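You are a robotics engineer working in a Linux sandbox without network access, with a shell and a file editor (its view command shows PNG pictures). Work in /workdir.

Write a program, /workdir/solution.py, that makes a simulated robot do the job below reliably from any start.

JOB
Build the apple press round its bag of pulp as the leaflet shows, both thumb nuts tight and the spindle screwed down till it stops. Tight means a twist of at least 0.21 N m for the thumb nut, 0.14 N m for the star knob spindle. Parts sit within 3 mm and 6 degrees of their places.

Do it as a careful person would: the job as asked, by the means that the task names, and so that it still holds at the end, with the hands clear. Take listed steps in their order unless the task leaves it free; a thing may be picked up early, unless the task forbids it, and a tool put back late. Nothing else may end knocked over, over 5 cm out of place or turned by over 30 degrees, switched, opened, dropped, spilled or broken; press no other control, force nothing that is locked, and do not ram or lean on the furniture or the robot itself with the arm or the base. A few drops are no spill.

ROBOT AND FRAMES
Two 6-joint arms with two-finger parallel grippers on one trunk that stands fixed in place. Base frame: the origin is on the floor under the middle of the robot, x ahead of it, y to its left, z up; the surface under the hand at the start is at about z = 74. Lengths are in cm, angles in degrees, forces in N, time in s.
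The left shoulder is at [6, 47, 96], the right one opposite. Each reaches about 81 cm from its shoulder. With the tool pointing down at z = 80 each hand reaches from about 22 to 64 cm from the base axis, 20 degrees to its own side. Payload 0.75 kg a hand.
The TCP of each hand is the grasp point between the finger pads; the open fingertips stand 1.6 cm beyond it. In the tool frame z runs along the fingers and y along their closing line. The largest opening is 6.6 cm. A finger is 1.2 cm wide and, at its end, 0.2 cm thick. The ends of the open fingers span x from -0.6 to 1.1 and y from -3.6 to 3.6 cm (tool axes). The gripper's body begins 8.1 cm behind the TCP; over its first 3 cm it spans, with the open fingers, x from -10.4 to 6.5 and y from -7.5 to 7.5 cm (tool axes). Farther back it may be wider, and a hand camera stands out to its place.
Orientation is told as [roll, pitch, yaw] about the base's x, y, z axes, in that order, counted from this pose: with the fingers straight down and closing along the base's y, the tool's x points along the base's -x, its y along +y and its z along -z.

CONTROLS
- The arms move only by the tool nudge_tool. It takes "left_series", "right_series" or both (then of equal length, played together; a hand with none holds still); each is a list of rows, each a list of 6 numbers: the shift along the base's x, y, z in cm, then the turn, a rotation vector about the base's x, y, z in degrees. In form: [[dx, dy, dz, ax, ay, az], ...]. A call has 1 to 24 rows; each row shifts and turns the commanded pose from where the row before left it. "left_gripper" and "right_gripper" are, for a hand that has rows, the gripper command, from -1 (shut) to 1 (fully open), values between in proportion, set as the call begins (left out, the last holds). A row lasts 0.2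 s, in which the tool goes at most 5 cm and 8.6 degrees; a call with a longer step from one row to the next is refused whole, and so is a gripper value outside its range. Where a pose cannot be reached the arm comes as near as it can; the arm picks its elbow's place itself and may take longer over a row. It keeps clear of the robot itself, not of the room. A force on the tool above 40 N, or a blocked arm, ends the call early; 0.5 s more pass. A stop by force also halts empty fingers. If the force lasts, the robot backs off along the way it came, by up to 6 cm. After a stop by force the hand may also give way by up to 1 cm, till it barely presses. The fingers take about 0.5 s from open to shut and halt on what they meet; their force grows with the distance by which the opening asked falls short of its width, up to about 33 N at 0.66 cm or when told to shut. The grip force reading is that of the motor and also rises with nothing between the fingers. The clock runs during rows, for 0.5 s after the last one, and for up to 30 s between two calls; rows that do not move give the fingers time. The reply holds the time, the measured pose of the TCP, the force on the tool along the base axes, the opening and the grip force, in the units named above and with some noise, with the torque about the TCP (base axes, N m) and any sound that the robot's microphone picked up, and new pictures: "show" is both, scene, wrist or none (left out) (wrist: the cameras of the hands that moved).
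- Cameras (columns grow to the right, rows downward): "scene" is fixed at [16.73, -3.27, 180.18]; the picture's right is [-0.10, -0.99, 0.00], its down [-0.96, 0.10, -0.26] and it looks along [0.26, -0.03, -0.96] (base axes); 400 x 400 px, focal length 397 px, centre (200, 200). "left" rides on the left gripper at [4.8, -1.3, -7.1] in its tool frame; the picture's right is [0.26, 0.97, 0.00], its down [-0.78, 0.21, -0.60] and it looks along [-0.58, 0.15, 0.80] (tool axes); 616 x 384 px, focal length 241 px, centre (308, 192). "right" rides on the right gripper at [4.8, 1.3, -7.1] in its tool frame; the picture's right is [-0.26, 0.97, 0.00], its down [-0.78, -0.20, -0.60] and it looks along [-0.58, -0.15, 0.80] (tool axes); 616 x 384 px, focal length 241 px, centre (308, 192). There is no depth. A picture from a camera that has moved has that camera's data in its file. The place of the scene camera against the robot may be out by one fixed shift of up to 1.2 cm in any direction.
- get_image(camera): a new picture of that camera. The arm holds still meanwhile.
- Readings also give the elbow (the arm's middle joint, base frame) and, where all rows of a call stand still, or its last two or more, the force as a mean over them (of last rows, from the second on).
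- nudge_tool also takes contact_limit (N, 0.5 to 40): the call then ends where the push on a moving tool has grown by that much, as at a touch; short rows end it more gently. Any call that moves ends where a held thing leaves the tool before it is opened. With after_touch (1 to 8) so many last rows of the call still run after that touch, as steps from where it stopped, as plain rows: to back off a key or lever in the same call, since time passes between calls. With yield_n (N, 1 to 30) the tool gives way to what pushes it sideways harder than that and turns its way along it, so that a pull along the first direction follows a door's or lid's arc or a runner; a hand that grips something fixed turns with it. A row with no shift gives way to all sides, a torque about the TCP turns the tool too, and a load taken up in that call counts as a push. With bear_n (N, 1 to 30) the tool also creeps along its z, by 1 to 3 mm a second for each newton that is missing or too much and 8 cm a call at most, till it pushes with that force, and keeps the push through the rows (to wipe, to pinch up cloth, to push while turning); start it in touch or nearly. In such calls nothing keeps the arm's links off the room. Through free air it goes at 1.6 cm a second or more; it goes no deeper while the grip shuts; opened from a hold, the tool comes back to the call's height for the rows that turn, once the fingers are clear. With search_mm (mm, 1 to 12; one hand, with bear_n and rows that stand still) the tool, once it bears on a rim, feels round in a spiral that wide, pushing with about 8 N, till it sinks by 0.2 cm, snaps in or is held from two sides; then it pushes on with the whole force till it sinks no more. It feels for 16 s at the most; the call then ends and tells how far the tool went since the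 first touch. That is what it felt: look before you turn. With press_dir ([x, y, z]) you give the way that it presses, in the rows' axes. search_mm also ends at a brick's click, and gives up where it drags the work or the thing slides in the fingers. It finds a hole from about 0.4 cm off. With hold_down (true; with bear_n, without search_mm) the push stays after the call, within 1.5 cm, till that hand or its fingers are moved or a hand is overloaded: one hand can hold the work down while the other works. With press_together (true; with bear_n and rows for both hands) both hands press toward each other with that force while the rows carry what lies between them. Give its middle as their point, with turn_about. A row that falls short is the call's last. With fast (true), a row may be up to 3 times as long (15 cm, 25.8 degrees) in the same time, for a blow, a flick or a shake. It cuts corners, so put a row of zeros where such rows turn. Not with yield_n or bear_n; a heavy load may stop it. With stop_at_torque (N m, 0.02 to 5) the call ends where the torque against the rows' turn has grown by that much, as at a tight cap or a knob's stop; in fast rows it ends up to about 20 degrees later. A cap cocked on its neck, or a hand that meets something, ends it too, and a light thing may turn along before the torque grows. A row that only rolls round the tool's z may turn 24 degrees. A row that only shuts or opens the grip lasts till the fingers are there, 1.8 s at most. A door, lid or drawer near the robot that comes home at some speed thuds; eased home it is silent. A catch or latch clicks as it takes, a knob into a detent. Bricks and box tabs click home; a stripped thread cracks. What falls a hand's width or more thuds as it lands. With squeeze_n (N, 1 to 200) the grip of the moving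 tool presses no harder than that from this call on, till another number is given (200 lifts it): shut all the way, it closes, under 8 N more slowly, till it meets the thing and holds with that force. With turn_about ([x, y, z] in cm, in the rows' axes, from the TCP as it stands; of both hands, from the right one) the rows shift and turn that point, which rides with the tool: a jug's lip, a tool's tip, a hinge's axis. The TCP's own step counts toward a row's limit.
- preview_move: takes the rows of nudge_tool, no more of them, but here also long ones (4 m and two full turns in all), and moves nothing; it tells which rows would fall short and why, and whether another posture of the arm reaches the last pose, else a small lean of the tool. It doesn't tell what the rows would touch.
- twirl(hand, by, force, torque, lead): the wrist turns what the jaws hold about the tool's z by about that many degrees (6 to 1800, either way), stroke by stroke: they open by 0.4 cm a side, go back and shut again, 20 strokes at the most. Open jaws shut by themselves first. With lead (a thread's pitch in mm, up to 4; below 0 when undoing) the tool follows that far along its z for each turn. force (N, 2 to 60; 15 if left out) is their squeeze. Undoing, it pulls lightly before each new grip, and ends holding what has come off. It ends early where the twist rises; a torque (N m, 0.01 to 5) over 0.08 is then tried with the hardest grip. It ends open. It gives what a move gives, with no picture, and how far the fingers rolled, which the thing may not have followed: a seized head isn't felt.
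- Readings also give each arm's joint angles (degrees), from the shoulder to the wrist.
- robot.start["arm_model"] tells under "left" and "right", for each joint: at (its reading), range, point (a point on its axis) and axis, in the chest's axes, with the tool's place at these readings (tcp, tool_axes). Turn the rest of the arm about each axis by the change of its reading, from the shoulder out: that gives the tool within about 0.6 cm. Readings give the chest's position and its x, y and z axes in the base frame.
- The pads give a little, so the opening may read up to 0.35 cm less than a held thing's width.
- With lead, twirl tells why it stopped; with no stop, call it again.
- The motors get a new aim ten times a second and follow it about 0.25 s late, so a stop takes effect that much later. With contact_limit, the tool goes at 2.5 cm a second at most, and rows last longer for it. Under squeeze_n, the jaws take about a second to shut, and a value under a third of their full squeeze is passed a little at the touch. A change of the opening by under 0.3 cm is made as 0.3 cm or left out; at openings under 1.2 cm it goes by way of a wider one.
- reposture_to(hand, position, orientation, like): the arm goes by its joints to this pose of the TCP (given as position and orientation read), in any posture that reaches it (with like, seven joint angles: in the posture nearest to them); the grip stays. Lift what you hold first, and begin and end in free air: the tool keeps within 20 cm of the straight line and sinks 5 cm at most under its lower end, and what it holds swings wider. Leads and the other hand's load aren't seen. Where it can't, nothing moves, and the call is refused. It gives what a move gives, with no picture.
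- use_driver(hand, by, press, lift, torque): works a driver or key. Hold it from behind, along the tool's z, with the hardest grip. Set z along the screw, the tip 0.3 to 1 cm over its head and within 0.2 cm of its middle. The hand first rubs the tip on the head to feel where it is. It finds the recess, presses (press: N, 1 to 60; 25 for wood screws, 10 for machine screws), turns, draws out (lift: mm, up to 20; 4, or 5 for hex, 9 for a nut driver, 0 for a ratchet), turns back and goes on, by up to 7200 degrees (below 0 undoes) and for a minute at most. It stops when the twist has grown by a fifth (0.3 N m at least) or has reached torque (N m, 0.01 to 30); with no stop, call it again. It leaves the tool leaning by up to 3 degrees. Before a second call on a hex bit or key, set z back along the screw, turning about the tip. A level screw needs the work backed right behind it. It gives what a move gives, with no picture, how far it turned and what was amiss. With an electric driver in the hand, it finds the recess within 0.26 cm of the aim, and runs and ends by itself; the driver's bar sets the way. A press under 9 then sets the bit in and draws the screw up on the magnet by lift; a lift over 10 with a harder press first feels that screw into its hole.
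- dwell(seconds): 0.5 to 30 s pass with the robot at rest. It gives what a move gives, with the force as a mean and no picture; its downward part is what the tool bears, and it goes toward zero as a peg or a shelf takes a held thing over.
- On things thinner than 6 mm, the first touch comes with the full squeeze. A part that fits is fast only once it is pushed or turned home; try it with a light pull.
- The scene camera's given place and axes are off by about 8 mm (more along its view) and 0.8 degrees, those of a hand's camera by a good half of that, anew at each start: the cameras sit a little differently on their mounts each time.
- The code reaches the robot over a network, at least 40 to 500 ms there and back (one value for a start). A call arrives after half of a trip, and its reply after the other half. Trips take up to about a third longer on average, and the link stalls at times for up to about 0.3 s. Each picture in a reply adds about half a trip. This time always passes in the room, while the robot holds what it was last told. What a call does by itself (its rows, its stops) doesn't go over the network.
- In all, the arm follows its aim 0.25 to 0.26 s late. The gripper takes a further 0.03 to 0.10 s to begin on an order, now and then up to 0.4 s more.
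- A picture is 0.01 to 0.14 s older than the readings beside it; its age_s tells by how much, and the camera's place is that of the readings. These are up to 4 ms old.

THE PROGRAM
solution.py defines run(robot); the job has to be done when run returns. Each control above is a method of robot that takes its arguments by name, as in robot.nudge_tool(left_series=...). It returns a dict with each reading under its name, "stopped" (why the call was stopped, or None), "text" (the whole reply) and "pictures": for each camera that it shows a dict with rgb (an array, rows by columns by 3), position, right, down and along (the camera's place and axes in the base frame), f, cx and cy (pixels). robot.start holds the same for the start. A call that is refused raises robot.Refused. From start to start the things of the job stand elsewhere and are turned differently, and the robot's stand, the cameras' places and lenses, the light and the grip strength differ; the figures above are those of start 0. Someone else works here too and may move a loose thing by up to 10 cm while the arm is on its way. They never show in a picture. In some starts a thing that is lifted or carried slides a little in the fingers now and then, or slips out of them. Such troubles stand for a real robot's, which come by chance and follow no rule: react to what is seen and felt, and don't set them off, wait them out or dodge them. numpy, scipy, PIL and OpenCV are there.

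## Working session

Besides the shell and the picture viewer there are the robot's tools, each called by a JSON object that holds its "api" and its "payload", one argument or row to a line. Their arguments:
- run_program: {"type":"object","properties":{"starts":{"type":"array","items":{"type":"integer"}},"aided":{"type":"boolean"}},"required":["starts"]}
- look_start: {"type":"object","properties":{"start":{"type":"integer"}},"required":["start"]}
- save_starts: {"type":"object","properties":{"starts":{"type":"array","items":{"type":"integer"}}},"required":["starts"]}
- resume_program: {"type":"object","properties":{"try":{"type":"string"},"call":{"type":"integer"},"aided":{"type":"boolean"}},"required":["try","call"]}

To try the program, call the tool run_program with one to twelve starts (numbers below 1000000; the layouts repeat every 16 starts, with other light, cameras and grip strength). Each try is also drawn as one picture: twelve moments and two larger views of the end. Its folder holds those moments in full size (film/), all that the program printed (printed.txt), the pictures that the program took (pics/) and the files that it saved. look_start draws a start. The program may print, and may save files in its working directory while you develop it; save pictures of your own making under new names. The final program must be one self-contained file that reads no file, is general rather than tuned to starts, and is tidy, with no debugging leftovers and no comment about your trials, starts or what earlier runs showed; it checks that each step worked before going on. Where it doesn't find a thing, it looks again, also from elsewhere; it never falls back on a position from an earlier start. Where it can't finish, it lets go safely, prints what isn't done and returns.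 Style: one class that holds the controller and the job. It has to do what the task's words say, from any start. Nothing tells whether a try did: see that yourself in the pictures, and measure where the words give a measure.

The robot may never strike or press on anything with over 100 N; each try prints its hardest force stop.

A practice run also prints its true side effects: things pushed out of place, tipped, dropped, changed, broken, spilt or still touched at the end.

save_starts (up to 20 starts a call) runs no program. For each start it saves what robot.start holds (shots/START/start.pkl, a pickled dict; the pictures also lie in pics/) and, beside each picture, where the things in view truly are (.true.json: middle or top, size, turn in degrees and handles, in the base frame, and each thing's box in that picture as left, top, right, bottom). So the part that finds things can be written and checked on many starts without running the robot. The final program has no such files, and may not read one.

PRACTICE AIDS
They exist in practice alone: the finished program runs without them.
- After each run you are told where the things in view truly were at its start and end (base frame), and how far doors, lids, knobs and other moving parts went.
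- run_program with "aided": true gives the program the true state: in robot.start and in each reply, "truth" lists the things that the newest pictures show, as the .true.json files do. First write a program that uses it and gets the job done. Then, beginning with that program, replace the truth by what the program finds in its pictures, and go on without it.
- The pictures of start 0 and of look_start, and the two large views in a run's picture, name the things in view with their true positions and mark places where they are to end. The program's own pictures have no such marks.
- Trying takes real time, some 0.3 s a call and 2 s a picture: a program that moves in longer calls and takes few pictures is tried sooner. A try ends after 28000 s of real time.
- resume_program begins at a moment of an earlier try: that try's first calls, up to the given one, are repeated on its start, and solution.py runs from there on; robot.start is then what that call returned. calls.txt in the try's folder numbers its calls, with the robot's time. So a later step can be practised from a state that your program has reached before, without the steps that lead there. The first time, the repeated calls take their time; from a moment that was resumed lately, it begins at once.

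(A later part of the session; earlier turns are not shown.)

```bash
cd /workdir; ls; wc -l src/*.py; cat src/e_ctl.py
```

```text
__pycache__
ba.py
build.sh
cal2.pkl
cal3.pkl
cal5.pkl
cal5.py
cal6.py
cand0.pkl
cand1.pkl
close.pkl
crop.py
data.py
dev.py
dev_solution.py
devrun.py
dist.py
eng.py
exp1.py
exp2.py
final.py
kin.py
lf
lg
mem.txt
mont.py
o1.txt
o2.txt
old
pics
plot.py
press.py
press_old.py
rr.py
runs
shapefit.py
shots
show.py
sil.npy
solution.py
src
src_035
src_040
src_044
src_045
st.py
start0
sv.py
t1.py
t10.py
t11.py
t12.py
t13.py
t14.py
t15.py
t16.py
t17.py
t18.py
t19.py
t2.py
t20.py
t21.py
t22.py
t23.py
t24.py
t25.py
t26.py
t27.py
t28.py
t29.py
t3.py
t30.py
t31.py
t32.py
t33.py
t34.py
t35.py
t36.py
t37.py
t38.py
t39.py
t4.py
t40.py
t41.py
t42.py
t43.py
t44.py
t45.py
t46.py
t47.py
t48.py
t49.py
t5.py
t50.py
t51.py
t52.py
t6.py
t7.py
t8.py
t9.py
v
v0.pkl
viz.py
w0.pkl
w1.pkl
   296 src/a_geom.py
   157 src/b_vision.py
   105 src/c_arm.py
   184 src/d_kit.py
   454 src/e_ctl.py
   185 src/f_find.py
   168 src/g_fine.py
   232 src/h_hand.py
   105 src/i_screw.py
   141 src/j_job.py
  2027 total

# ---------------------------------------------------------------- controller and job

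FINGER_SKIN = skin(FINGER[:1], 0.45), skin(FINGER[1:], 1.0)
HAND_CORNERS = np.vstack([solid.corners for solid in FINGER[:1] + PALM + camera_body("left")])
BACK_OFF = 3.5  # how far behind a hold the approach begins
SPARE, WIDE_SPARE, LET_GO = 1.1, 1.4, 0.6  # opening beyond the part: to take, screw, release
LIGHT_SQUEEZE, FULL_SQUEEZE = 10, 200
ARM_GAP, CARRY_HEIGHT, HALT_PRICE = 2.5, 25, 2.0
DETOURS = (0, 4), (0, 8), (3, 7), (0, 13), (5, 12), (10, 4), (10, 16), (18, 12), (16, 24), (30, 0)
MISS_WEIGHTS = np.array([1, 1, 0.3, 0.07, 0.07, 0.07])
RELUCTANCE = np.array([0.08, 0.12, 0.09, 0.03, 0.03, 0.02])  # of each joint, in fine moves
SIGHT = unit(np.array([-0.27, 0.0, 1.0]))  # a hand camera's line of sight between the fingers
SURVEY = [(0, -4, 0, 20), (0, 0, 45, 35), (-2, 0, -45, 5), (-12, 0, 10, -5), (6, 8, -10, 40),
          (-12, 18, 0, -10), (8, 20, -30, 10), (14, 30, 0, 25), (2, 32, 40, -10),
          (-14, 38, 0, -10), (4, 45, -20, 5), (0, 12, 70, 45)]  # x, y, heading and tilt
CALIBRATION_DOUBT = np.array([1.5, 1.5, 1.5, 4, 4, 4] + [3] * 3 + [2] * 3 + [0.15] * 3 + [0.3] * 3)
WIDE_DOUBT, FINE_DOUBT = [1.5] * 3 + [3] * 3, [0.08] * 3 + [0.12] * 3
FIX_NOISE = np.diag(np.square([0.02] * 3 + [0.04] * 3))
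NO_SHIFT = np.zeros((1, 3))
CELL, CELL_GRID, PROBE = 0.4, (116, 290), 1.0  # a map of the table, at PROBE over it
CELLS = grid(-21.6 + CELL * np.arange(CELL_GRID[0]), -58 + CELL * np.arange(CELL_GRID[1]), [PROBE])
CELLS[:, Z] += BOARD_TOP * on_board(CELLS)


class PressBuilder:
    """Steers both arms, keeps track of the parts and builds the press."""

    def __init__(self, robot):
        self.robot = robot
        self.troubles = (RuntimeError, robot.Refused)
        self.chance = np.random.default_rng(0)
        self.base = EYE
        self.fixed = fixtures()
        self.parts = [new_part(STAVE, holder_place(holder).pose) for holder in HOLDERS]
        self.arms = {hand: Rec(
            aim=None, trim=np.zeros(6), calibration=np.zeros(18), fixes=[],
            mount=camera_mount(hand), held=None, grip=None, gauge=0.0,
            palm=skin(PALM + camera_body(hand), 1.1)) for hand in SIDE}
        self.note_reply(robot.start)
        for arm in self.arms.values():
            arm.aim = arm.joints + sag(arm.joints)

    # -- readings and the arms' model

    def note_reply(self, reply):
        for hand, arm in self.arms.items():
            pose = shift(*reply[f"{hand}_position"])
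            turn = Rotation.from_euler("xyz", reply[f"{hand}_orientation"], degrees=True)
            pose[:3, :3] = turn.as_matrix()
            arm.joints = unchain(hand, inv(shoulder(hand)) @ pose @ spin(Y, 180))
            arm.width = reply[f"{hand}_grip_width"]
            arm.force = np.array(reply[f"{hand}_contact_force"])  #dbg
            arm.torque = np.array(reply[f"{hand}_ft_torque"])  #dbg
        return reply

    def call(self, control, **arguments):
        return self.note_reply(getattr(self.robot, control)(**arguments))

    def nudge(self, hand, rows, **options):
        return self.call("nudge_tool", **{f"{hand}_series": rows}, **options)

    def ends(self, hand, calibration=None):
        """The calibrated shoulder pose, joint offsets and tool offset."""
        c = self.arms[hand].calibration if calibration is None else calibration
        return self.base @ shoulder(hand) @ motion(c[6:12]), c[:6], motion(c[12:])

    def tool(self, hand, joints=None, calibration=None):
        """Where the tool truly is at these joint readings (by default, the newest)."""
        root, offsets, flange = self.ends(hand, calibration)
        joints = self.arms[hand].joints if joints is None else joints
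        return root @ chain(hand, joints + offsets)[1] @ flange

    def joints_for(self, hand, tool):
        """The joint readings at which the tool truly has this pose."""
        root, offsets, flange = self.ends(hand)
        return unchain(hand, inv(root) @ tool @ inv(flange)) - offsets

    def spine(self, hand, joints):
        """The elbow, the wrist and the back of the gripper."""
        root, offsets, _ = self.ends(hand)
        elbow, tool = [root @ pose for pose in chain(hand, joints + offsets)]
        return np.concatenate([elbow[..., None, :3, 3],
                               moved(tool, np.array([[0, 0, -20.0], [0, 0, -17.0]]))], -2)

    def body(self, hand, joints=None, width=None):
        """The arm and its gripper as a shape."""
        arm = self.arms[hand]
        joints = arm.joints if joints is None else joints
        elbow, wrist, back = self.spine(hand, joints)
        gripper = mirrored(FINGER, arm.width if width is None else width) + PALM + camera_body(hand)
        return placed(gripper, self.tool(hand, joints)) + link(elbow, wrist) + link(wrist, back)

    # -- what stands where

    def hand_with(self, part):
        return next((hand for hand, arm in self.arms.items() if arm.held is part), None)

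    def pose_of(self, part):
        hand = self.hand_with(part)
        return self.tool(hand) @ self.arms[hand].grip if hand else part.pose

    def things(self, leave_out=None):
        """Table and board, then the other fixtures, then every part whose place is known."""
        shape = list(self.fixed)
        for part in self.parts:
            if part.pose is not None and part is not leave_out:
                shape += placed(part.kind.shape, self.pose_of(part))
        return shape

    def clearance(self, hand, joints, obstacles, width=None, load=None, cap=2.0):
        """The least gap from the arm, and the points `load` that it carries, to the obstacles."""
        arm, joints = self.arms[hand], np.reshape(joints, (-1, 6))
        sets = [(arm.palm, 0.6)] + ([] if load is None else [(load, 0.0)])
        for points, pad in zip(FINGER_SKIN, (0.0, 0.4)):
            one = points + (0, (arm.width if width is None else width) / 2, 0)
            sets.append((np.vstack([one, one * (1, -1, 1)]), pad))
        local = np.vstack([points for points, _ in sets])
        pads = np.concatenate([np.full(len(points), pad) for points, pad in sets])
        gaps = distance(obstacles, moved(self.tool(hand, joints), local).reshape(-1, 3), cap + 0.6)
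        elbow, wrist, back = np.moveaxis(self.spine(hand, joints), 1, 0)
        axis = np.stack([back] + [wrist + (elbow - wrist) * k / 12 for k in range(13)], 1)
        links = distance(obstacles, axis.reshape(-1, 3), cap + LINK_RADIUS) - LINK_RADIUS
        return np.minimum((gaps.reshape(len(joints), -1) - pads).min(1),
                          links.reshape(len(joints), -1).min(1))

    def load_of(self, hand):
        """Points all over the held part, in the tool frame."""
        arm = self.arms[hand]
        return None if arm.held is None else moved(arm.grip, arm.held.kind.skin)

    # -- moving

    def send(self, hand, aims, twist=None):
        """Runs the arm through these joint commands. Tells whether the twist limit ended that."""
        arm, rows = self.arms[hand], []
        poses = chain(hand, np.vstack([arm.aim, aims]))[1]
        before = arm.joints  #dbg
        for row in step_between(poses[:-1], poses[1:]):
            count = int(max(norm(row[:3]) / 4.5, norm(row[3:]) / 8)) + 1
            rows += [(row / count).tolist()] * count
        options = {"stop_at_torque": twist} if twist else {}
        for first in range(0, len(rows), 24):
            reply = self.nudge(hand, rows[first:first + 24], **options)
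            if reply["stopped"] or any("out of reach" in key for key in reply):
                arm.aim, cause = arm.joints + sag(arm.joints) + arm.trim, str(reply["stopped"])
                if twist and ("torque" in cause or "left the tool" in cause):
                    return "torque" in cause
                raise RuntimeError(f"the {hand} arm stopped short: {cause}")
        rec("send", hand, arm.aim, np.array(aims), before, arm.joints, arm.trim, reply["clock"], arm.held is not None, arm.force)  #dbg
        arm.aim = np.array(aims[-1])
        return False

    def command_for(self, hand, joints):
        """The joint command at which the arm, with what it holds, comes to these readings."""
        held = self.arms[hand].held
        heights = chain(hand, joints[..., None, :] + np.eye(7, 6, -1))[1][..., Z, 3]
        levers = heights[..., 1:] - heights[..., :1]
        return joints + sag(joints) + (0 if held is None else held.kind.weight) * GIVE * levers

    def follow(self, hand, path, twist=None):
        """Runs the arm on from path[0] through these readings, making up for sag and friction."""
        arm, way = self.arms[hand], np.diff(path, axis=0)
        if slack(path[-1]) < -6 or np.isnan(path).any():
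            raise RuntimeError(f"the {hand} arm doesn't reach")
        idle = abs(way).max(0) < 0.12 * abs(way).max()
        push = np.clip(np.where(idle, (path[-1] - arm.joints) / 0.1, way / 0.02), -1, 1)
        return self.send(hand, self.command_for(hand, path[1:]) + arm.trim + FRICTION * push, twist)

    def sync(self, hand):
        """Sets the commanded pose to a known one. The hand has to be in free air."""
        arm = self.arms[hand]
        aim = self.command_for(hand, np.clip(arm.joints, JOINT_LOW, JOINT_HIGH))
        pose = shoulder(hand) @ chain(hand, aim)[1] @ spin(Y, 180)
        angles = Rotation.from_matrix(pose[:3, :3]).as_euler("xyz", degrees=True)
        try:
            self.call("reposture_to", hand=hand, position=pose[:3, 3].tolist(),
                      orientation=angles.tolist(), like=np.insert(aim, 2, 0).tolist())
        except self.robot.Refused:
            return
        arm.aim, arm.trim = aim, np.zeros(6)

    def route(self, hand, goal, margin=1.2):
        """Way points to these joint readings that keep clear of everything, or None."""
        arm = self.arms[hand]
        things, other, load = self.things(arm.held), self.body(OTHER[hand]), self.load_of(hand)

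        def gaps(joints):
            to_things = self.clearance(hand, joints, things, load=load, cap=margin)
            to_other = self.clearance(hand, joints, other, load=load, cap=margin + ARM_GAP)
            return np.array([to_things, to_other - ARM_GAP])

        ends = np.array([arm.joints, goal])
        tools, at_ends = self.tool(hand, ends), gaps(ends).clip(None, margin) - 0.15

        def clear(start, end):
            path = sweep(start, end, 1.5)
            away = cdist(self.tool(hand, path)[:, :3, 3], tools[:, :3, 3])
            need = np.minimum((at_ends[:, None] + 0.15 * away).min(2), margin - 0.1)
            return all((gaps(path[k::3]) >= need[:, k::3]).all() for k in range(min(3, len(path))))

        if at_ends[1, 1] < 0:
            return None
        way = list(ends) if clear(*ends) else self.detour(hand, ends, clear)
        if way is None:
            return None
        return (way if arm.held is None else self.lowered(hand, way, clear))[1:]

    def detour(self, hand, ends, clear):
        """A free way between two postures, or None. It grows from both ends, upward and back."""
        ways, chance = [[[end]] for end in ends], np.random.default_rng(0)
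        for turn in range(2 * len(DETOURS) + 200):
            own, far = ways[turn % 2], ways[1 - turn % 2]
            usual = turn < 2 * len(DETOURS)
            way = own[0 if usual else chance.integers(len(own))]
            tool = self.tool(hand, way[-1])
            back = unit((self.ends(hand)[0] - tool)[:3, 3] * (1, 1, 0))
            draw, rise = DETOURS[turn // 2] if usual else chance.uniform(0, 2.5 * len(way), 2)
            step = back * draw + (0, 0, rise) + (not usual) * chance.normal(0, (4, 4, 0))
            joints = self.joints_for(hand, shift(*step) @ tool) if draw < 30 else REST
            if slack(joints) > -3 and clear(way[-1], joints):
                own.append(way + [joints])
                for end in far if usual else far[-3:]:
                    if clear(joints, end[-1]):
                        return (own[-1] + end[::-1])[::-1 if turn % 2 else 1]
        return None

    def lowered(self, hand, way, clear):
        """The way with its high points drawn in, so that a part is carried low over the table."""
        for share in 0.5, 0.5, 0.25, 0.25:
            for k in range(1, len(way) - 1):
                before, after = way[k - 1], way[k + 1]
                for toward in (before + after) / 2, before, after:
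                    trial = way[k] + share * (toward - way[k])
                    was, now = self.tool(hand, np.array([way[k], trial]))[:, Z, 3]
                    lower = was > max(now, CARRY_HEIGHT)
                    if lower and clear(before, trial) and clear(trial, after):
                        way[k] = trial
        return way

    def make_way(self, hand, goal):
        """Way points to these joint readings, or None. The other arm gives way if it has to."""
        other = OTHER[hand]
        for margin in 1.8, 1.2, 0.6, 0.25:
            stops = self.route(hand, goal, margin)
            if stops is None and norm(self.arms[other].joints - REST) > 5:
                self.run_through(other, self.route(other, REST, margin) or [])
                stops = self.route(hand, goal, margin)
            if stops is not None:
                log("margin", margin) if margin < 1 else None  #dbg
                return stops
        return None

    def travel(self, hand, goal):
        """Takes the arm through free air to these joint readings."""
        stops = self.make_way(hand, goal) if slack(goal) > -6 else None
        if stops is None:
            raise RuntimeError(f"there is no free way for the {hand} arm")
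        self.run_through(hand, stops)
        self.sync(hand)

    def go_to(self, hand, tool):
        """Takes the arm through free air to this tool pose."""
        self.travel(hand, self.joints_for(hand, tool))

    def run_through(self, hand, stops):
        """Runs the arm from way point to way point, easing in and out."""
        arm = self.arms[hand]
        for stop in stops:
            count = len(sweep(arm.joints, stop, 4.0 if arm.held is None else 2.5)) + 2
            eased = (1 - np.cos(np.linspace(0, np.pi, count + 1)))[:, None] / 2
            self.follow(hand, arm.joints + (stop - arm.joints) * eased)

    def set_opening(self, hand, width, **options):
        command = np.interp(width, (0, 1.01, 2.11, 3.31, 4.99, OPEN), (-1, -0.7, -0.35, 0, 0.5, 1))
        self.nudge(hand, [[0.0] * 6], **{f"{hand}_gripper": float(command)}, **options)

    # -- looking

    def picture(self, camera):
        return view_of(self.robot.get_image(camera=camera)["pictures"][camera])

    def snap(self, hand):
        """A picture from a hand's camera, posed by the arm's readings."""
        view, other = self.picture(hand), self.arms[OTHER[hand]]
        view.hand, view.width, view.other = hand, self.arms[hand].width, (other.joints, other.width)
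        view.joints = unchain(hand, inv(shoulder(hand)) @ view.pose @ inv(camera_mount(hand)))
        self.arms[hand].joints = view.joints
        return self.posed(view)

    def posed(self, view, change=EYE):
        """Sets a view's camera, and the robot's parts before it, by the arm's calibration."""
        tool = inv(change) @ self.tool(view.hand, view.joints)
        view.pose = tool @ self.arms[view.hand].mount
        fingers = placed(mirrored(FINGER, view.width), tool)
        view.robot = fingers + self.body(OTHER[view.hand], *view.other)
        return view

    def fix(self, view, doubt, start=EYE, reaches=(2, 1.5, 1, 1)):
        """Places a camera by the edges of the fixtures."""
        others = placed(self.things()[len(self.fixed):], start)
        fit = align(placed(self.fixed, start), view.pose, [view], others, doubt, reaches)
        fit.change = fit.change @ start
        return fit

    def learn(self, view, fit, doubt):
        """Keeps a camera fix for the arm's calibration."""
        firm = fit.firmness + 1e-3 * np.eye(6)
        rest = solve(firm, fit.six / np.square(doubt)).clip(-0.5, 0.5)
        camera = inv(fit.change) @ view.pose @ inv(motion(rest))
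        weight = np.linalg.cholesky(inv(inv(firm) + FIX_NOISE)).T
        self.arms[view.hand].fixes.append((view.joints, camera, weight))

    def calibrate(self, hand, rounds):
        """Fits joint offsets and the poses of shoulder and tool to the camera fixes."""
        arm = self.arms[hand]
        joints, cameras, weights = [np.array(column) for column in zip(*arm.fixes)]

        def misses(calibration):
            six = six_of(inv(cameras) @ self.tool(hand, joints, calibration) @ arm.mount)
            return (weights @ six[..., None])[..., 0]

        for _ in range(rounds):
            miss = misses(arm.calibration)
            trust = 1 / np.sqrt(1 + (miss ** 2).mean(1, keepdims=True) / 4)
            rates = np.array([((misses(arm.calibration + 0.01 * way) - miss) * trust).ravel() / 0.01
                              for way in np.eye(18)])
            prior = 1 / CALIBRATION_DOUBT ** 2
            pull = rates @ (miss * trust).ravel() + prior * arm.calibration
            arm.calibration = arm.calibration - solve(rates @ rates.T + np.diag(prior), pull)

    def settle(self, view):
        """Places a view's camera as exactly as the fixtures in it allow."""
        fit = self.fix(view, FINE_DOUBT)
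        return self.posed(view, fit.change) if fit.share > 0.4 and fit.count > 60 else view

    def look(self, *hands):
        """New pictures from these hands, each of which also refines the arm's calibration."""
        views = [self.snap(hand) for hand in hands]
        for view in views:
            fit = self.fix(view, FINE_DOUBT)
            log("  fix", view.hand, round(fit.share, 2), fit.count, fit.six)  #dbg
            if fit.share > 0.4 and fit.count > 60:
                self.learn(view, fit, FINE_DOUBT)
                self.posed(view, fit.change)
                self.calibrate(view.hand, 1)
        return views

    def sight_poses(self, hand, target, headings, tilts, ranges):
        """Tool poses from which the camera has the target in the free part of its picture."""
        heading, tilt, away = grid(headings, tilts, ranges).T
        to_target = np.asarray(target) - self.ends(hand)[0][:3, 3]
        poses = pointing(heading + np.degrees(np.arctan2(to_target[Y], to_target[X])), tilt)
        reach = self.arms[hand].mount[:3, 3] + away[:, None] * SIGHT
        poses[:, :3, 3] = target - (poses[:, :3, :3] @ reach[..., None])[..., 0]
        return poses

    # -- getting one's bearings

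    def wake(self):
        """Opens the hands and draws them up and back to their resting places."""
        for hand in SIDE:
            self.set_opening(hand, OPEN)
            high = self.joints_for(hand, shift(z=8) @ self.tool(hand))
            if self.tool(hand)[Z, 3] < TABLE_HEIGHT + 30 and slack(high) > 0:
                self.run_through(hand, [high])
            self.run_through(hand, [REST])
            self.sync(hand)

    def find_press(self):
        """Sets the press frame roughly, from the scene camera."""
        turns = shift(48, 0, TABLE_HEIGHT) @ spin(Z, span(20, 2))
        shifts = grid(span(16, 0.4), span(24, 0.4), [0])
        for _ in range(3):
            view = self.picture("scene")
            view.robot = self.body("left") + self.body("right")
            poses = search(self.fixed, turns, shifts, [view], [], 2, 4, 300)
            fits = [align(placed(self.fixed, pose), pose, [view], [], [2] * 6) for pose in poses]
            fit, pose = max(zip(fits, poses), key=lambda pair: pair[0].share)
            if fit.share > 0.55:
                x, y, _, _, _, yaw = six_of(fit.change @ pose)
                self.base = inv(shift(x, y, TABLE_HEIGHT) @ spin(Z, yaw))
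                self.fixed += placed(TRUNK, self.base)
                return
        raise LookupError("the press is not to be seen")

    def fit_mount(self, hand, views):
        """Finds how the camera sits on the gripper, from the fingers in its pictures."""
        mount, doubt = camera_mount(hand), [0.5] * 3 + [0.1] * 3
        own = [Rec(**{**vars(view), "pose": mount, "robot": [], "maps": {}}) for view in views]
        edges = finger_edges(views[0].width)
        starts = search(edges, [EYE], grid(*[span(1.3, 0.1)] * 3), own[:4], [], 2, 2, 60)
        fits = [align(placed(edges, start), mount, own, [], doubt, (5, 4, 3, 2, 1, 1))
                for start in starts]
        fit, start = max(zip(fits, starts), key=lambda pair: pair[0].share)
        self.arms[hand].mount = inv(fit.change @ start) @ mount

    def wide_fix(self, view):
        """Places a camera whose pose is only roughly known."""
        fit = self.fix(view, WIDE_DOUBT, reaches=(4, 3, 2, 1.5, 1, 1))
        if fit.share < 0.7:
            frame = view.pose
            starts = search(self.fixed, frame @ spin(Z, span(10, 2)) @ inv(frame),
                            grid(span(6, 0.2), span(6, 0.2), span(1.5, 1.5)) @ frame[:3, :3].T,
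                            [view], [], 2, 4)
            fits = [self.fix(view, WIDE_DOUBT, start, (6, 4, 3, 2, 1.5, 1, 1)) for start in starts]
            fit = max(fits + [fit], key=lambda one: one.share)
        return fit

    def survey_views(self, hand, spots):
        """Pictures of these spots, each given with a heading and a tilt for the hand."""
        views, (headings, tilts, ranges) = [], (span(30, 15), span(30, 5), (26, 30, 34))
        strain = norm((grid(headings, tilts, ranges) - (0, 0, 26)) * (0.4, 1, 2), axis=1)
        for x, y, heading, tilt in spots:
            poses = self.sight_poses(hand, (x, y, 0), heading + headings, tilt + tilts, ranges)
            joints = self.joints_for(hand, poses)
            front = moved(poses, PALM[1].corners)[..., X].max(1)
            good = (slack(joints) > 5) & (poses[:, Z, 3] > 22) & (front < 15)
            for k in np.argsort(strain + 1e3 * ~good)[:8]:
                if good[k] and self.route(hand, joints[k], 2.0):
                    self.travel(hand, joints[k])
                    views.append(self.snap(hand))
                    break
        self.travel(hand, REST)
        return views

    def first_calibration(self, hand, views):
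        """Calibrates an arm from scratch, the best fixes first. Tells whether that worked."""
        arm = self.arms[hand]
        self.fit_mount(hand, views)
        for spread in 0.03, 0.1, 0.3:
            fits = [self.wide_fix(self.posed(view)) for view in views]
            shares = np.array([fit.share * (fit.count > 150) for fit in fits])
            arm.fixes = []
            for k in np.flatnonzero(shares >= max(shares.max() - spread, min(0.55, shares.max()))):
                self.learn(views[k], fits[k], WIDE_DOUBT)
            self.calibrate(hand, 4)
            log("calibration", hand, shares, len(arm.fixes))  #dbg
        return (shares > 0.58).sum() >= 6

    def survey(self):
        """Calibrates both arms on the fixtures. Returns the pictures, which cover the table."""
        views = []
        for hand, side in SIDE.items():
            for turn in 0, 12, -12:
                own = self.survey_views(hand, [(x, -side * y, side * heading + turn, tilt)
                                               for x, y, heading, tilt in SURVEY])
                if self.first_calibration(hand, own):
                    break
                self.arms[hand].calibration = np.zeros(18)
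            else:
                raise LookupError(f"the {hand} camera doesn't make out the press")
            views += own
        return [self.settle(self.posed(view)) for view in views]
```

```bash
cd /workdir; cat src/h_hand.py
```

```text
    # -- watching the work

    def watch(self, hand, part, anew=False):
        """Puts the other hand's camera where it sees the part across this hand's view."""
        other, pose = OTHER[hand], self.pose_of(part)
        points = moved(pose, part.kind.skin[::len(part.kind.skin) // 60 + 1])
        target = (points.mean(0) + pose[:3, 3]) / 2
        own_ray = target - (self.tool(hand) @ self.arms[hand].mount)[:3, 3]
        obstacles, screens = self.things() + self.body(hand), self.things(part) + self.body(hand)
        tools = np.vstack([self.tool(other)[None], self.sight_poses(
            other, target, span(75, 15), range(-10, 80, 10), (21, 25, 30, 36, 44))])
        joints = self.joints_for(other, tools)
        rays = target - (tools @ self.arms[other].mount)[:, :3, 3]
        costs = (norm(rays, axis=1) / 10 + 4 * (unit(rays) @ unit(own_ray)) ** 2
                 + 6 * (unit(rays)[:, Z] + 0.5) ** 2 + 1e3 * (slack(joints) < 4))
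        costs[0] += 1e3 * (angle_between(rays[0], tools[0, :3, :3] @ SIGHT) > 18) - 0.5
        costs += 3 * anew * (angle_between(rays, rays[0]) < 25)
        offers = []
        for k in np.argsort(costs)[:120]:
            if costs[k] > 100 or len(offers) > 3 and costs[k] > min(offers)[0]:
                break
            if self.clearance(other, joints[k], obstacles, cap=4.5)[0] > 4:
                offers.append((costs[k] + 4 * hidden(screens, target - rays[k], points).mean(), k))
        for _, k in sorted(offers)[:4]:
            log("watch", _, k, rays[k], unit(rays[k]) @ unit(own_ray))  #dbg
            if k == 0:
                return
            if self.route(other, joints[k]):
                self.travel(other, joints[k])
                return

    def match(self, part, views, frame, doubt, turns=EYE[None], shifts=NO_SHIFT):
        """Fits a part to the views, from its supposed pose and the best of these changes to it."""
        pose, others, shape, fits = self.pose_of(part), self.things(part), part.kind.shape, []
        starts = search(shape, frame @ turns @ inv(frame) @ pose, shifts @ frame[:3, :3].T,
                        views, others, 1, 4)
        for start in [pose] + starts:
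            fit = align(placed(shape, start), start @ inv(pose) @ frame, views, others, doubt,
                        (2, 1.5, 1, 1, 1))
            fit.pose = fit.change @ start
            fits.append(fit)
        return max(fits, key=lambda fit: fit.share + 0.02 * (fit is fits[0]))

    def measure_grip(self, hand, reaches=(1, 2.5)):
        """Finds how the held part sits in the fingers. Tells whether the cameras made it out."""
        arm = self.arms[hand]
        views, kind = self.look(OTHER[hand], hand), arm.held.kind
        if arm.width < 0.88 * arm.gauge - 0.3:
            raise RuntimeError(f"the {kind.name} has slipped")
        frame = self.tool(hand) @ shift(*TIP) @ shift(z=-0.6)
        for reach in reaches:
            slides = span(0.8 * reach, 0.1)
            fit = self.match(arm.held, views, frame, [0.2, 0.15, 0.2, 3, 4, 3],
                             spin(Y, span(12 * reach, 2)), grid(slides, span(0.2, 0.1), slides))
            log("grip", six_of(inv(frame) @ fit.pose @ inv(self.pose_of(arm.held)) @ frame), round(fit.share, 2), fit.count)  #dbg
            if fit.share > 0.8 * kind.usual:
                break
        arm.grip = inv(self.tool(hand)) @ fit.pose
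        show(self, views, arm.held)  #dbg
        return fit.share > 0.72 * kind.usual

    def check_part(self, part, hands, doubt, reach=(1, 1, 0)):
        """Measures a part that stands free, and notes whether it is there at all."""
        views = self.look(*hands)
        fit = self.match(part, views, shift(*part.pose[:3, 3]), doubt,
                         shifts=grid(*[span(half, 0.1) for half in reach]))
        log("part", step_between(part.pose, fit.pose), round(fit.share, 2), fit.count)  #dbg
        show(self, views, part, fit.pose)  #dbg
        part.sure = fit.share > 0.72 * part.kind.usual
        if part.sure:
            part.pose = fit.pose

    def confirm(self, hand, part):
        """Measures a part that a hand is about to take; if it seems shifted, with both cameras."""
        pose, doubt = part.pose, (0.15, 0.15, 0.03, 1, 1, 1)
        self.check_part(part, [hand], doubt)
        if norm((part.pose - pose)[:3, 3]) > 0.3:
            part.pose = pose
            self.watch(hand, part)
            self.check_part(part, [OTHER[hand], hand], doubt)
        if not part.sure or norm((part.pose - pose)[:3, 3]) > 0.6:
            raise RuntimeError(f"the {part.kind.name} isn't where it was")

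    # -- taking and placing

    def fetch(self, part, plan):
        """Takes hold of a part and lifts it."""
        hand, arm, hold = plan.hand, self.arms[plan.hand], plan.hold
        part.pose, rise = plan.start, self.source_of(part).rise
        opening = min(hold.width + plan.spare, OPEN)
        self.set_opening(hand, opening)
        self.go_to(hand, part.pose @ hold.pose @ shift(z=-BACK_OFF))
        self.confirm(hand, part)
        tool, part.sure = part.pose @ hold.pose, False
        self.steer(hand, tool @ shift(z=-2.5), within=0.1)
        if norm(self.glide(hand, tool)) > 0.9:
            raise RuntimeError(f"the fingers don't get round the {part.kind.name}")
        self.steer(hand, tool, within=0.1, tries=3)
        self.set_opening(hand, 0)
        log("shut", arm.width, hold.width, (self.tool(hand) - tool)[:3, 3])  #dbg
        if abs(arm.width + 0.1 - hold.width) > 0.25 + 0.12 * hold.width:
            self.set_opening(hand, opening)
            raise RuntimeError(f"the fingers have missed the {part.kind.name}")
        arm.held, arm.grip, arm.gauge = part, inv(self.tool(hand)) @ part.pose, arm.width
        self.glide(hand, shift(z=rise) @ tool, 0.5)
        log("lift", (shift(z=rise) @ tool - self.tool(hand))[:3, 3], arm.width, arm.force)  #dbg

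    def carrying(self, plan, height):
        """The tool pose that has the held part this high over its goal."""
        return shift(z=height) @ plan.goal @ inv(self.arms[plan.hand].grip)

    def peck(self, plan, spread):
        """Lowers the held part into the mouth of its seat. Tells whether it went in.

        Where it lands on the rim, the next try aims anew, and up to `spread` to one side.
        """
        hand, entry, foot = plan.hand, plan.target.entry, self.arms[plan.hand].grip[:3, 3]
        above, inside = [self.carrying(plan, h) for h in (entry + 0.5, max(entry - 0.7, plan.drop))]
        lead = np.zeros(3)
        self.steer(hand, above, foot)
        for k in range(5 if spread else 3):
            aside = (spin(Z, 90 * k + 170 * spread) @ shift(spread * (k > 0)))[:3, 3]
            aim = shift(*lead + aside)
            if k:
                self.glide(hand, aim @ above)
            short = self.glide(hand, aim @ inside, 0.3, aim @ above, foot)
            log("enter", lead, aside, short - lead, self.arms[hand].force)  #dbg
            if short[Z] < -0.3:
                push, start = np.array([0, 0, max(short[Z], -0.45)]), aim @ inside
                short = self.glide(hand, shift(*push) @ start, 0.3, start, foot) - push
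                log("  push", short - lead, self.arms[hand].force)  #dbg
            if short[Z] > -0.3:
                return True
            lead += 0.6 * (short - lead) * (1, 1, 0)
        return False

    def lower(self, plan, height, lead=(0, 0, 0)):
        """Lowers the held part to this height over its goal. Returns its miss, None if unseen."""
        hand, arm = plan.hand, self.arms[plan.hand]
        now = (self.pose_of(arm.held) - plan.goal)[Z, 3]
        if now > max(height, plan.drop) + 0.1:
            start, end = [shift(*lead) @ self.carrying(plan, one) for one in (now, height)]
            self.glide(hand, end, 0.5, start)
        seen = self.measure_grip(hand)
        log("seat", (self.pose_of(arm.held) - plan.goal)[:3, 3], lead, arm.force)  #dbg
        return (self.pose_of(arm.held) - plan.goal)[:3, 3] if seen else None

    def seat(self, plan):
        """Takes a part that has entered its seat all the way down. Tells whether it is there."""
        hand, foot, lead = plan.hand, self.arms[plan.hand].grip[:3, 3], np.zeros(3)
        if plan.target.loose and self.lower(plan, 0.45) is not None:
            for _ in range(3):
                self.steer(hand, self.carrying(plan, 0.4), foot, 0.05)
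                miss = self.lower(plan, -0.05, lead)
                if miss is None or norm(miss[:2]) < 0.13:
                    break
                lead -= 0.7 * miss.clip(-0.3, 0.3) * (1, 1, 0)
        else:
            miss = self.lower(plan, plan.drop - 0.05)
        highest, widest = plan.drop + 0.22, max(plan.target.within, 0.4)
        if miss is None or miss[Z] > highest:
            miss = self.lower(plan, plan.drop - 0.25, lead)
        return miss is not None and miss[Z] < highest and norm(miss[:2]) < widest

    def deliver(self, plan):
        """Brings the held part into its place."""
        hand, arm, target = plan.hand, self.arms[plan.hand], plan.target
        self.go_to(hand, self.carrying(plan, target.rise))
        self.watch(hand, arm.held)
        for spread in 0, 0.16, 0.27:
            before = arm.grip
            self.steer(hand, self.carrying(plan, target.entry + 0.8), before[:3, 3], 0.2)
            self.measure_grip(hand, [2.5])
            if norm(step_between(inv(before), inv(arm.grip)) * (1, 1, 1, 0.1, 0.1, 0.1)) > 1:
                raise RuntimeError(f"the {arm.held.kind.name} has slid in the fingers")
            if self.peck(plan, spread) and self.seat(plan):
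                return
            self.glide(hand, self.carrying(plan, target.rise), 0.5)
            self.sync(hand)
            self.watch(hand, arm.held, anew=True)
        raise RuntimeError(f"the {arm.held.kind.name} doesn't go in")

    def release(self, plan):
        """Lets go of the part, draws back and looks at it."""
        hand, arm = plan.hand, self.arms[plan.hand]
        part, tool = arm.held, self.tool(hand)
        part.pose, arm.held = plan.goal, None
        self.set_opening(hand, min(plan.hold.width + LET_GO, OPEN))
        self.glide(hand, tool @ shift(z=-BACK_OFF))
        tilt = 0.2 if plan.target.loose else 2
        self.check_part(part, [OTHER[hand], hand], (0.15, 0.15, 0.15, tilt, tilt, 2))

    def recover(self, trouble):
        """Gets the hands clear after a step has gone wrong, and notes what they have lost."""
        print(f"Trouble: {trouble}.")
        log("TROUBLE", trouble)  #dbg
        self.call("dwell", seconds=0.5)
        for hand, arm in self.arms.items():
            if arm.held is not None and arm.width < 0.5 * arm.gauge:
                pose = self.pose_of(arm.held)
                fall = moved(pose, arm.held.kind.skin)[:, Z].min() - BOARD_TOP
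                arm.held.pose, arm.held.sure, arm.held = shift(z=-fall) @ pose, False, None
            tool, others = self.tool(hand), self.things(arm.held)
            if self.clearance(hand, arm.joints, others, load=self.load_of(hand))[0] < 1:
                away = tool @ shift(z=-BACK_OFF) if arm.held is None else shift(z=1) @ tool
                try:
                    self.glide(hand, away)
                except self.troubles as more:
                    print(f"Trouble: {more}.")
                self.sync(hand)

    def install(self, part, target):
        """Gets a part into its place and sees it there, whatever happens to it on the way."""
        for attempt in range(14):
            try:
                in_hand = self.hand_with(part)
                if not in_hand and not part.sure:
                    self.seek(part)
                if not in_hand and sits(part, target, picky=attempt < 4):
                    if target.thread:
                        self.screw(part, target)
                    return
                plan = self.first_leg(part, target)
                log("MOVE", part.kind.name, ps(plan))  #dbg
                if not in_hand:
                    self.fetch(part, plan)
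                self.deliver(plan)
                self.release(plan)
            except self.troubles as trouble:
                self.recover(trouble)
        raise LookupError(f"the {part.kind.name} won't go into its place")
```

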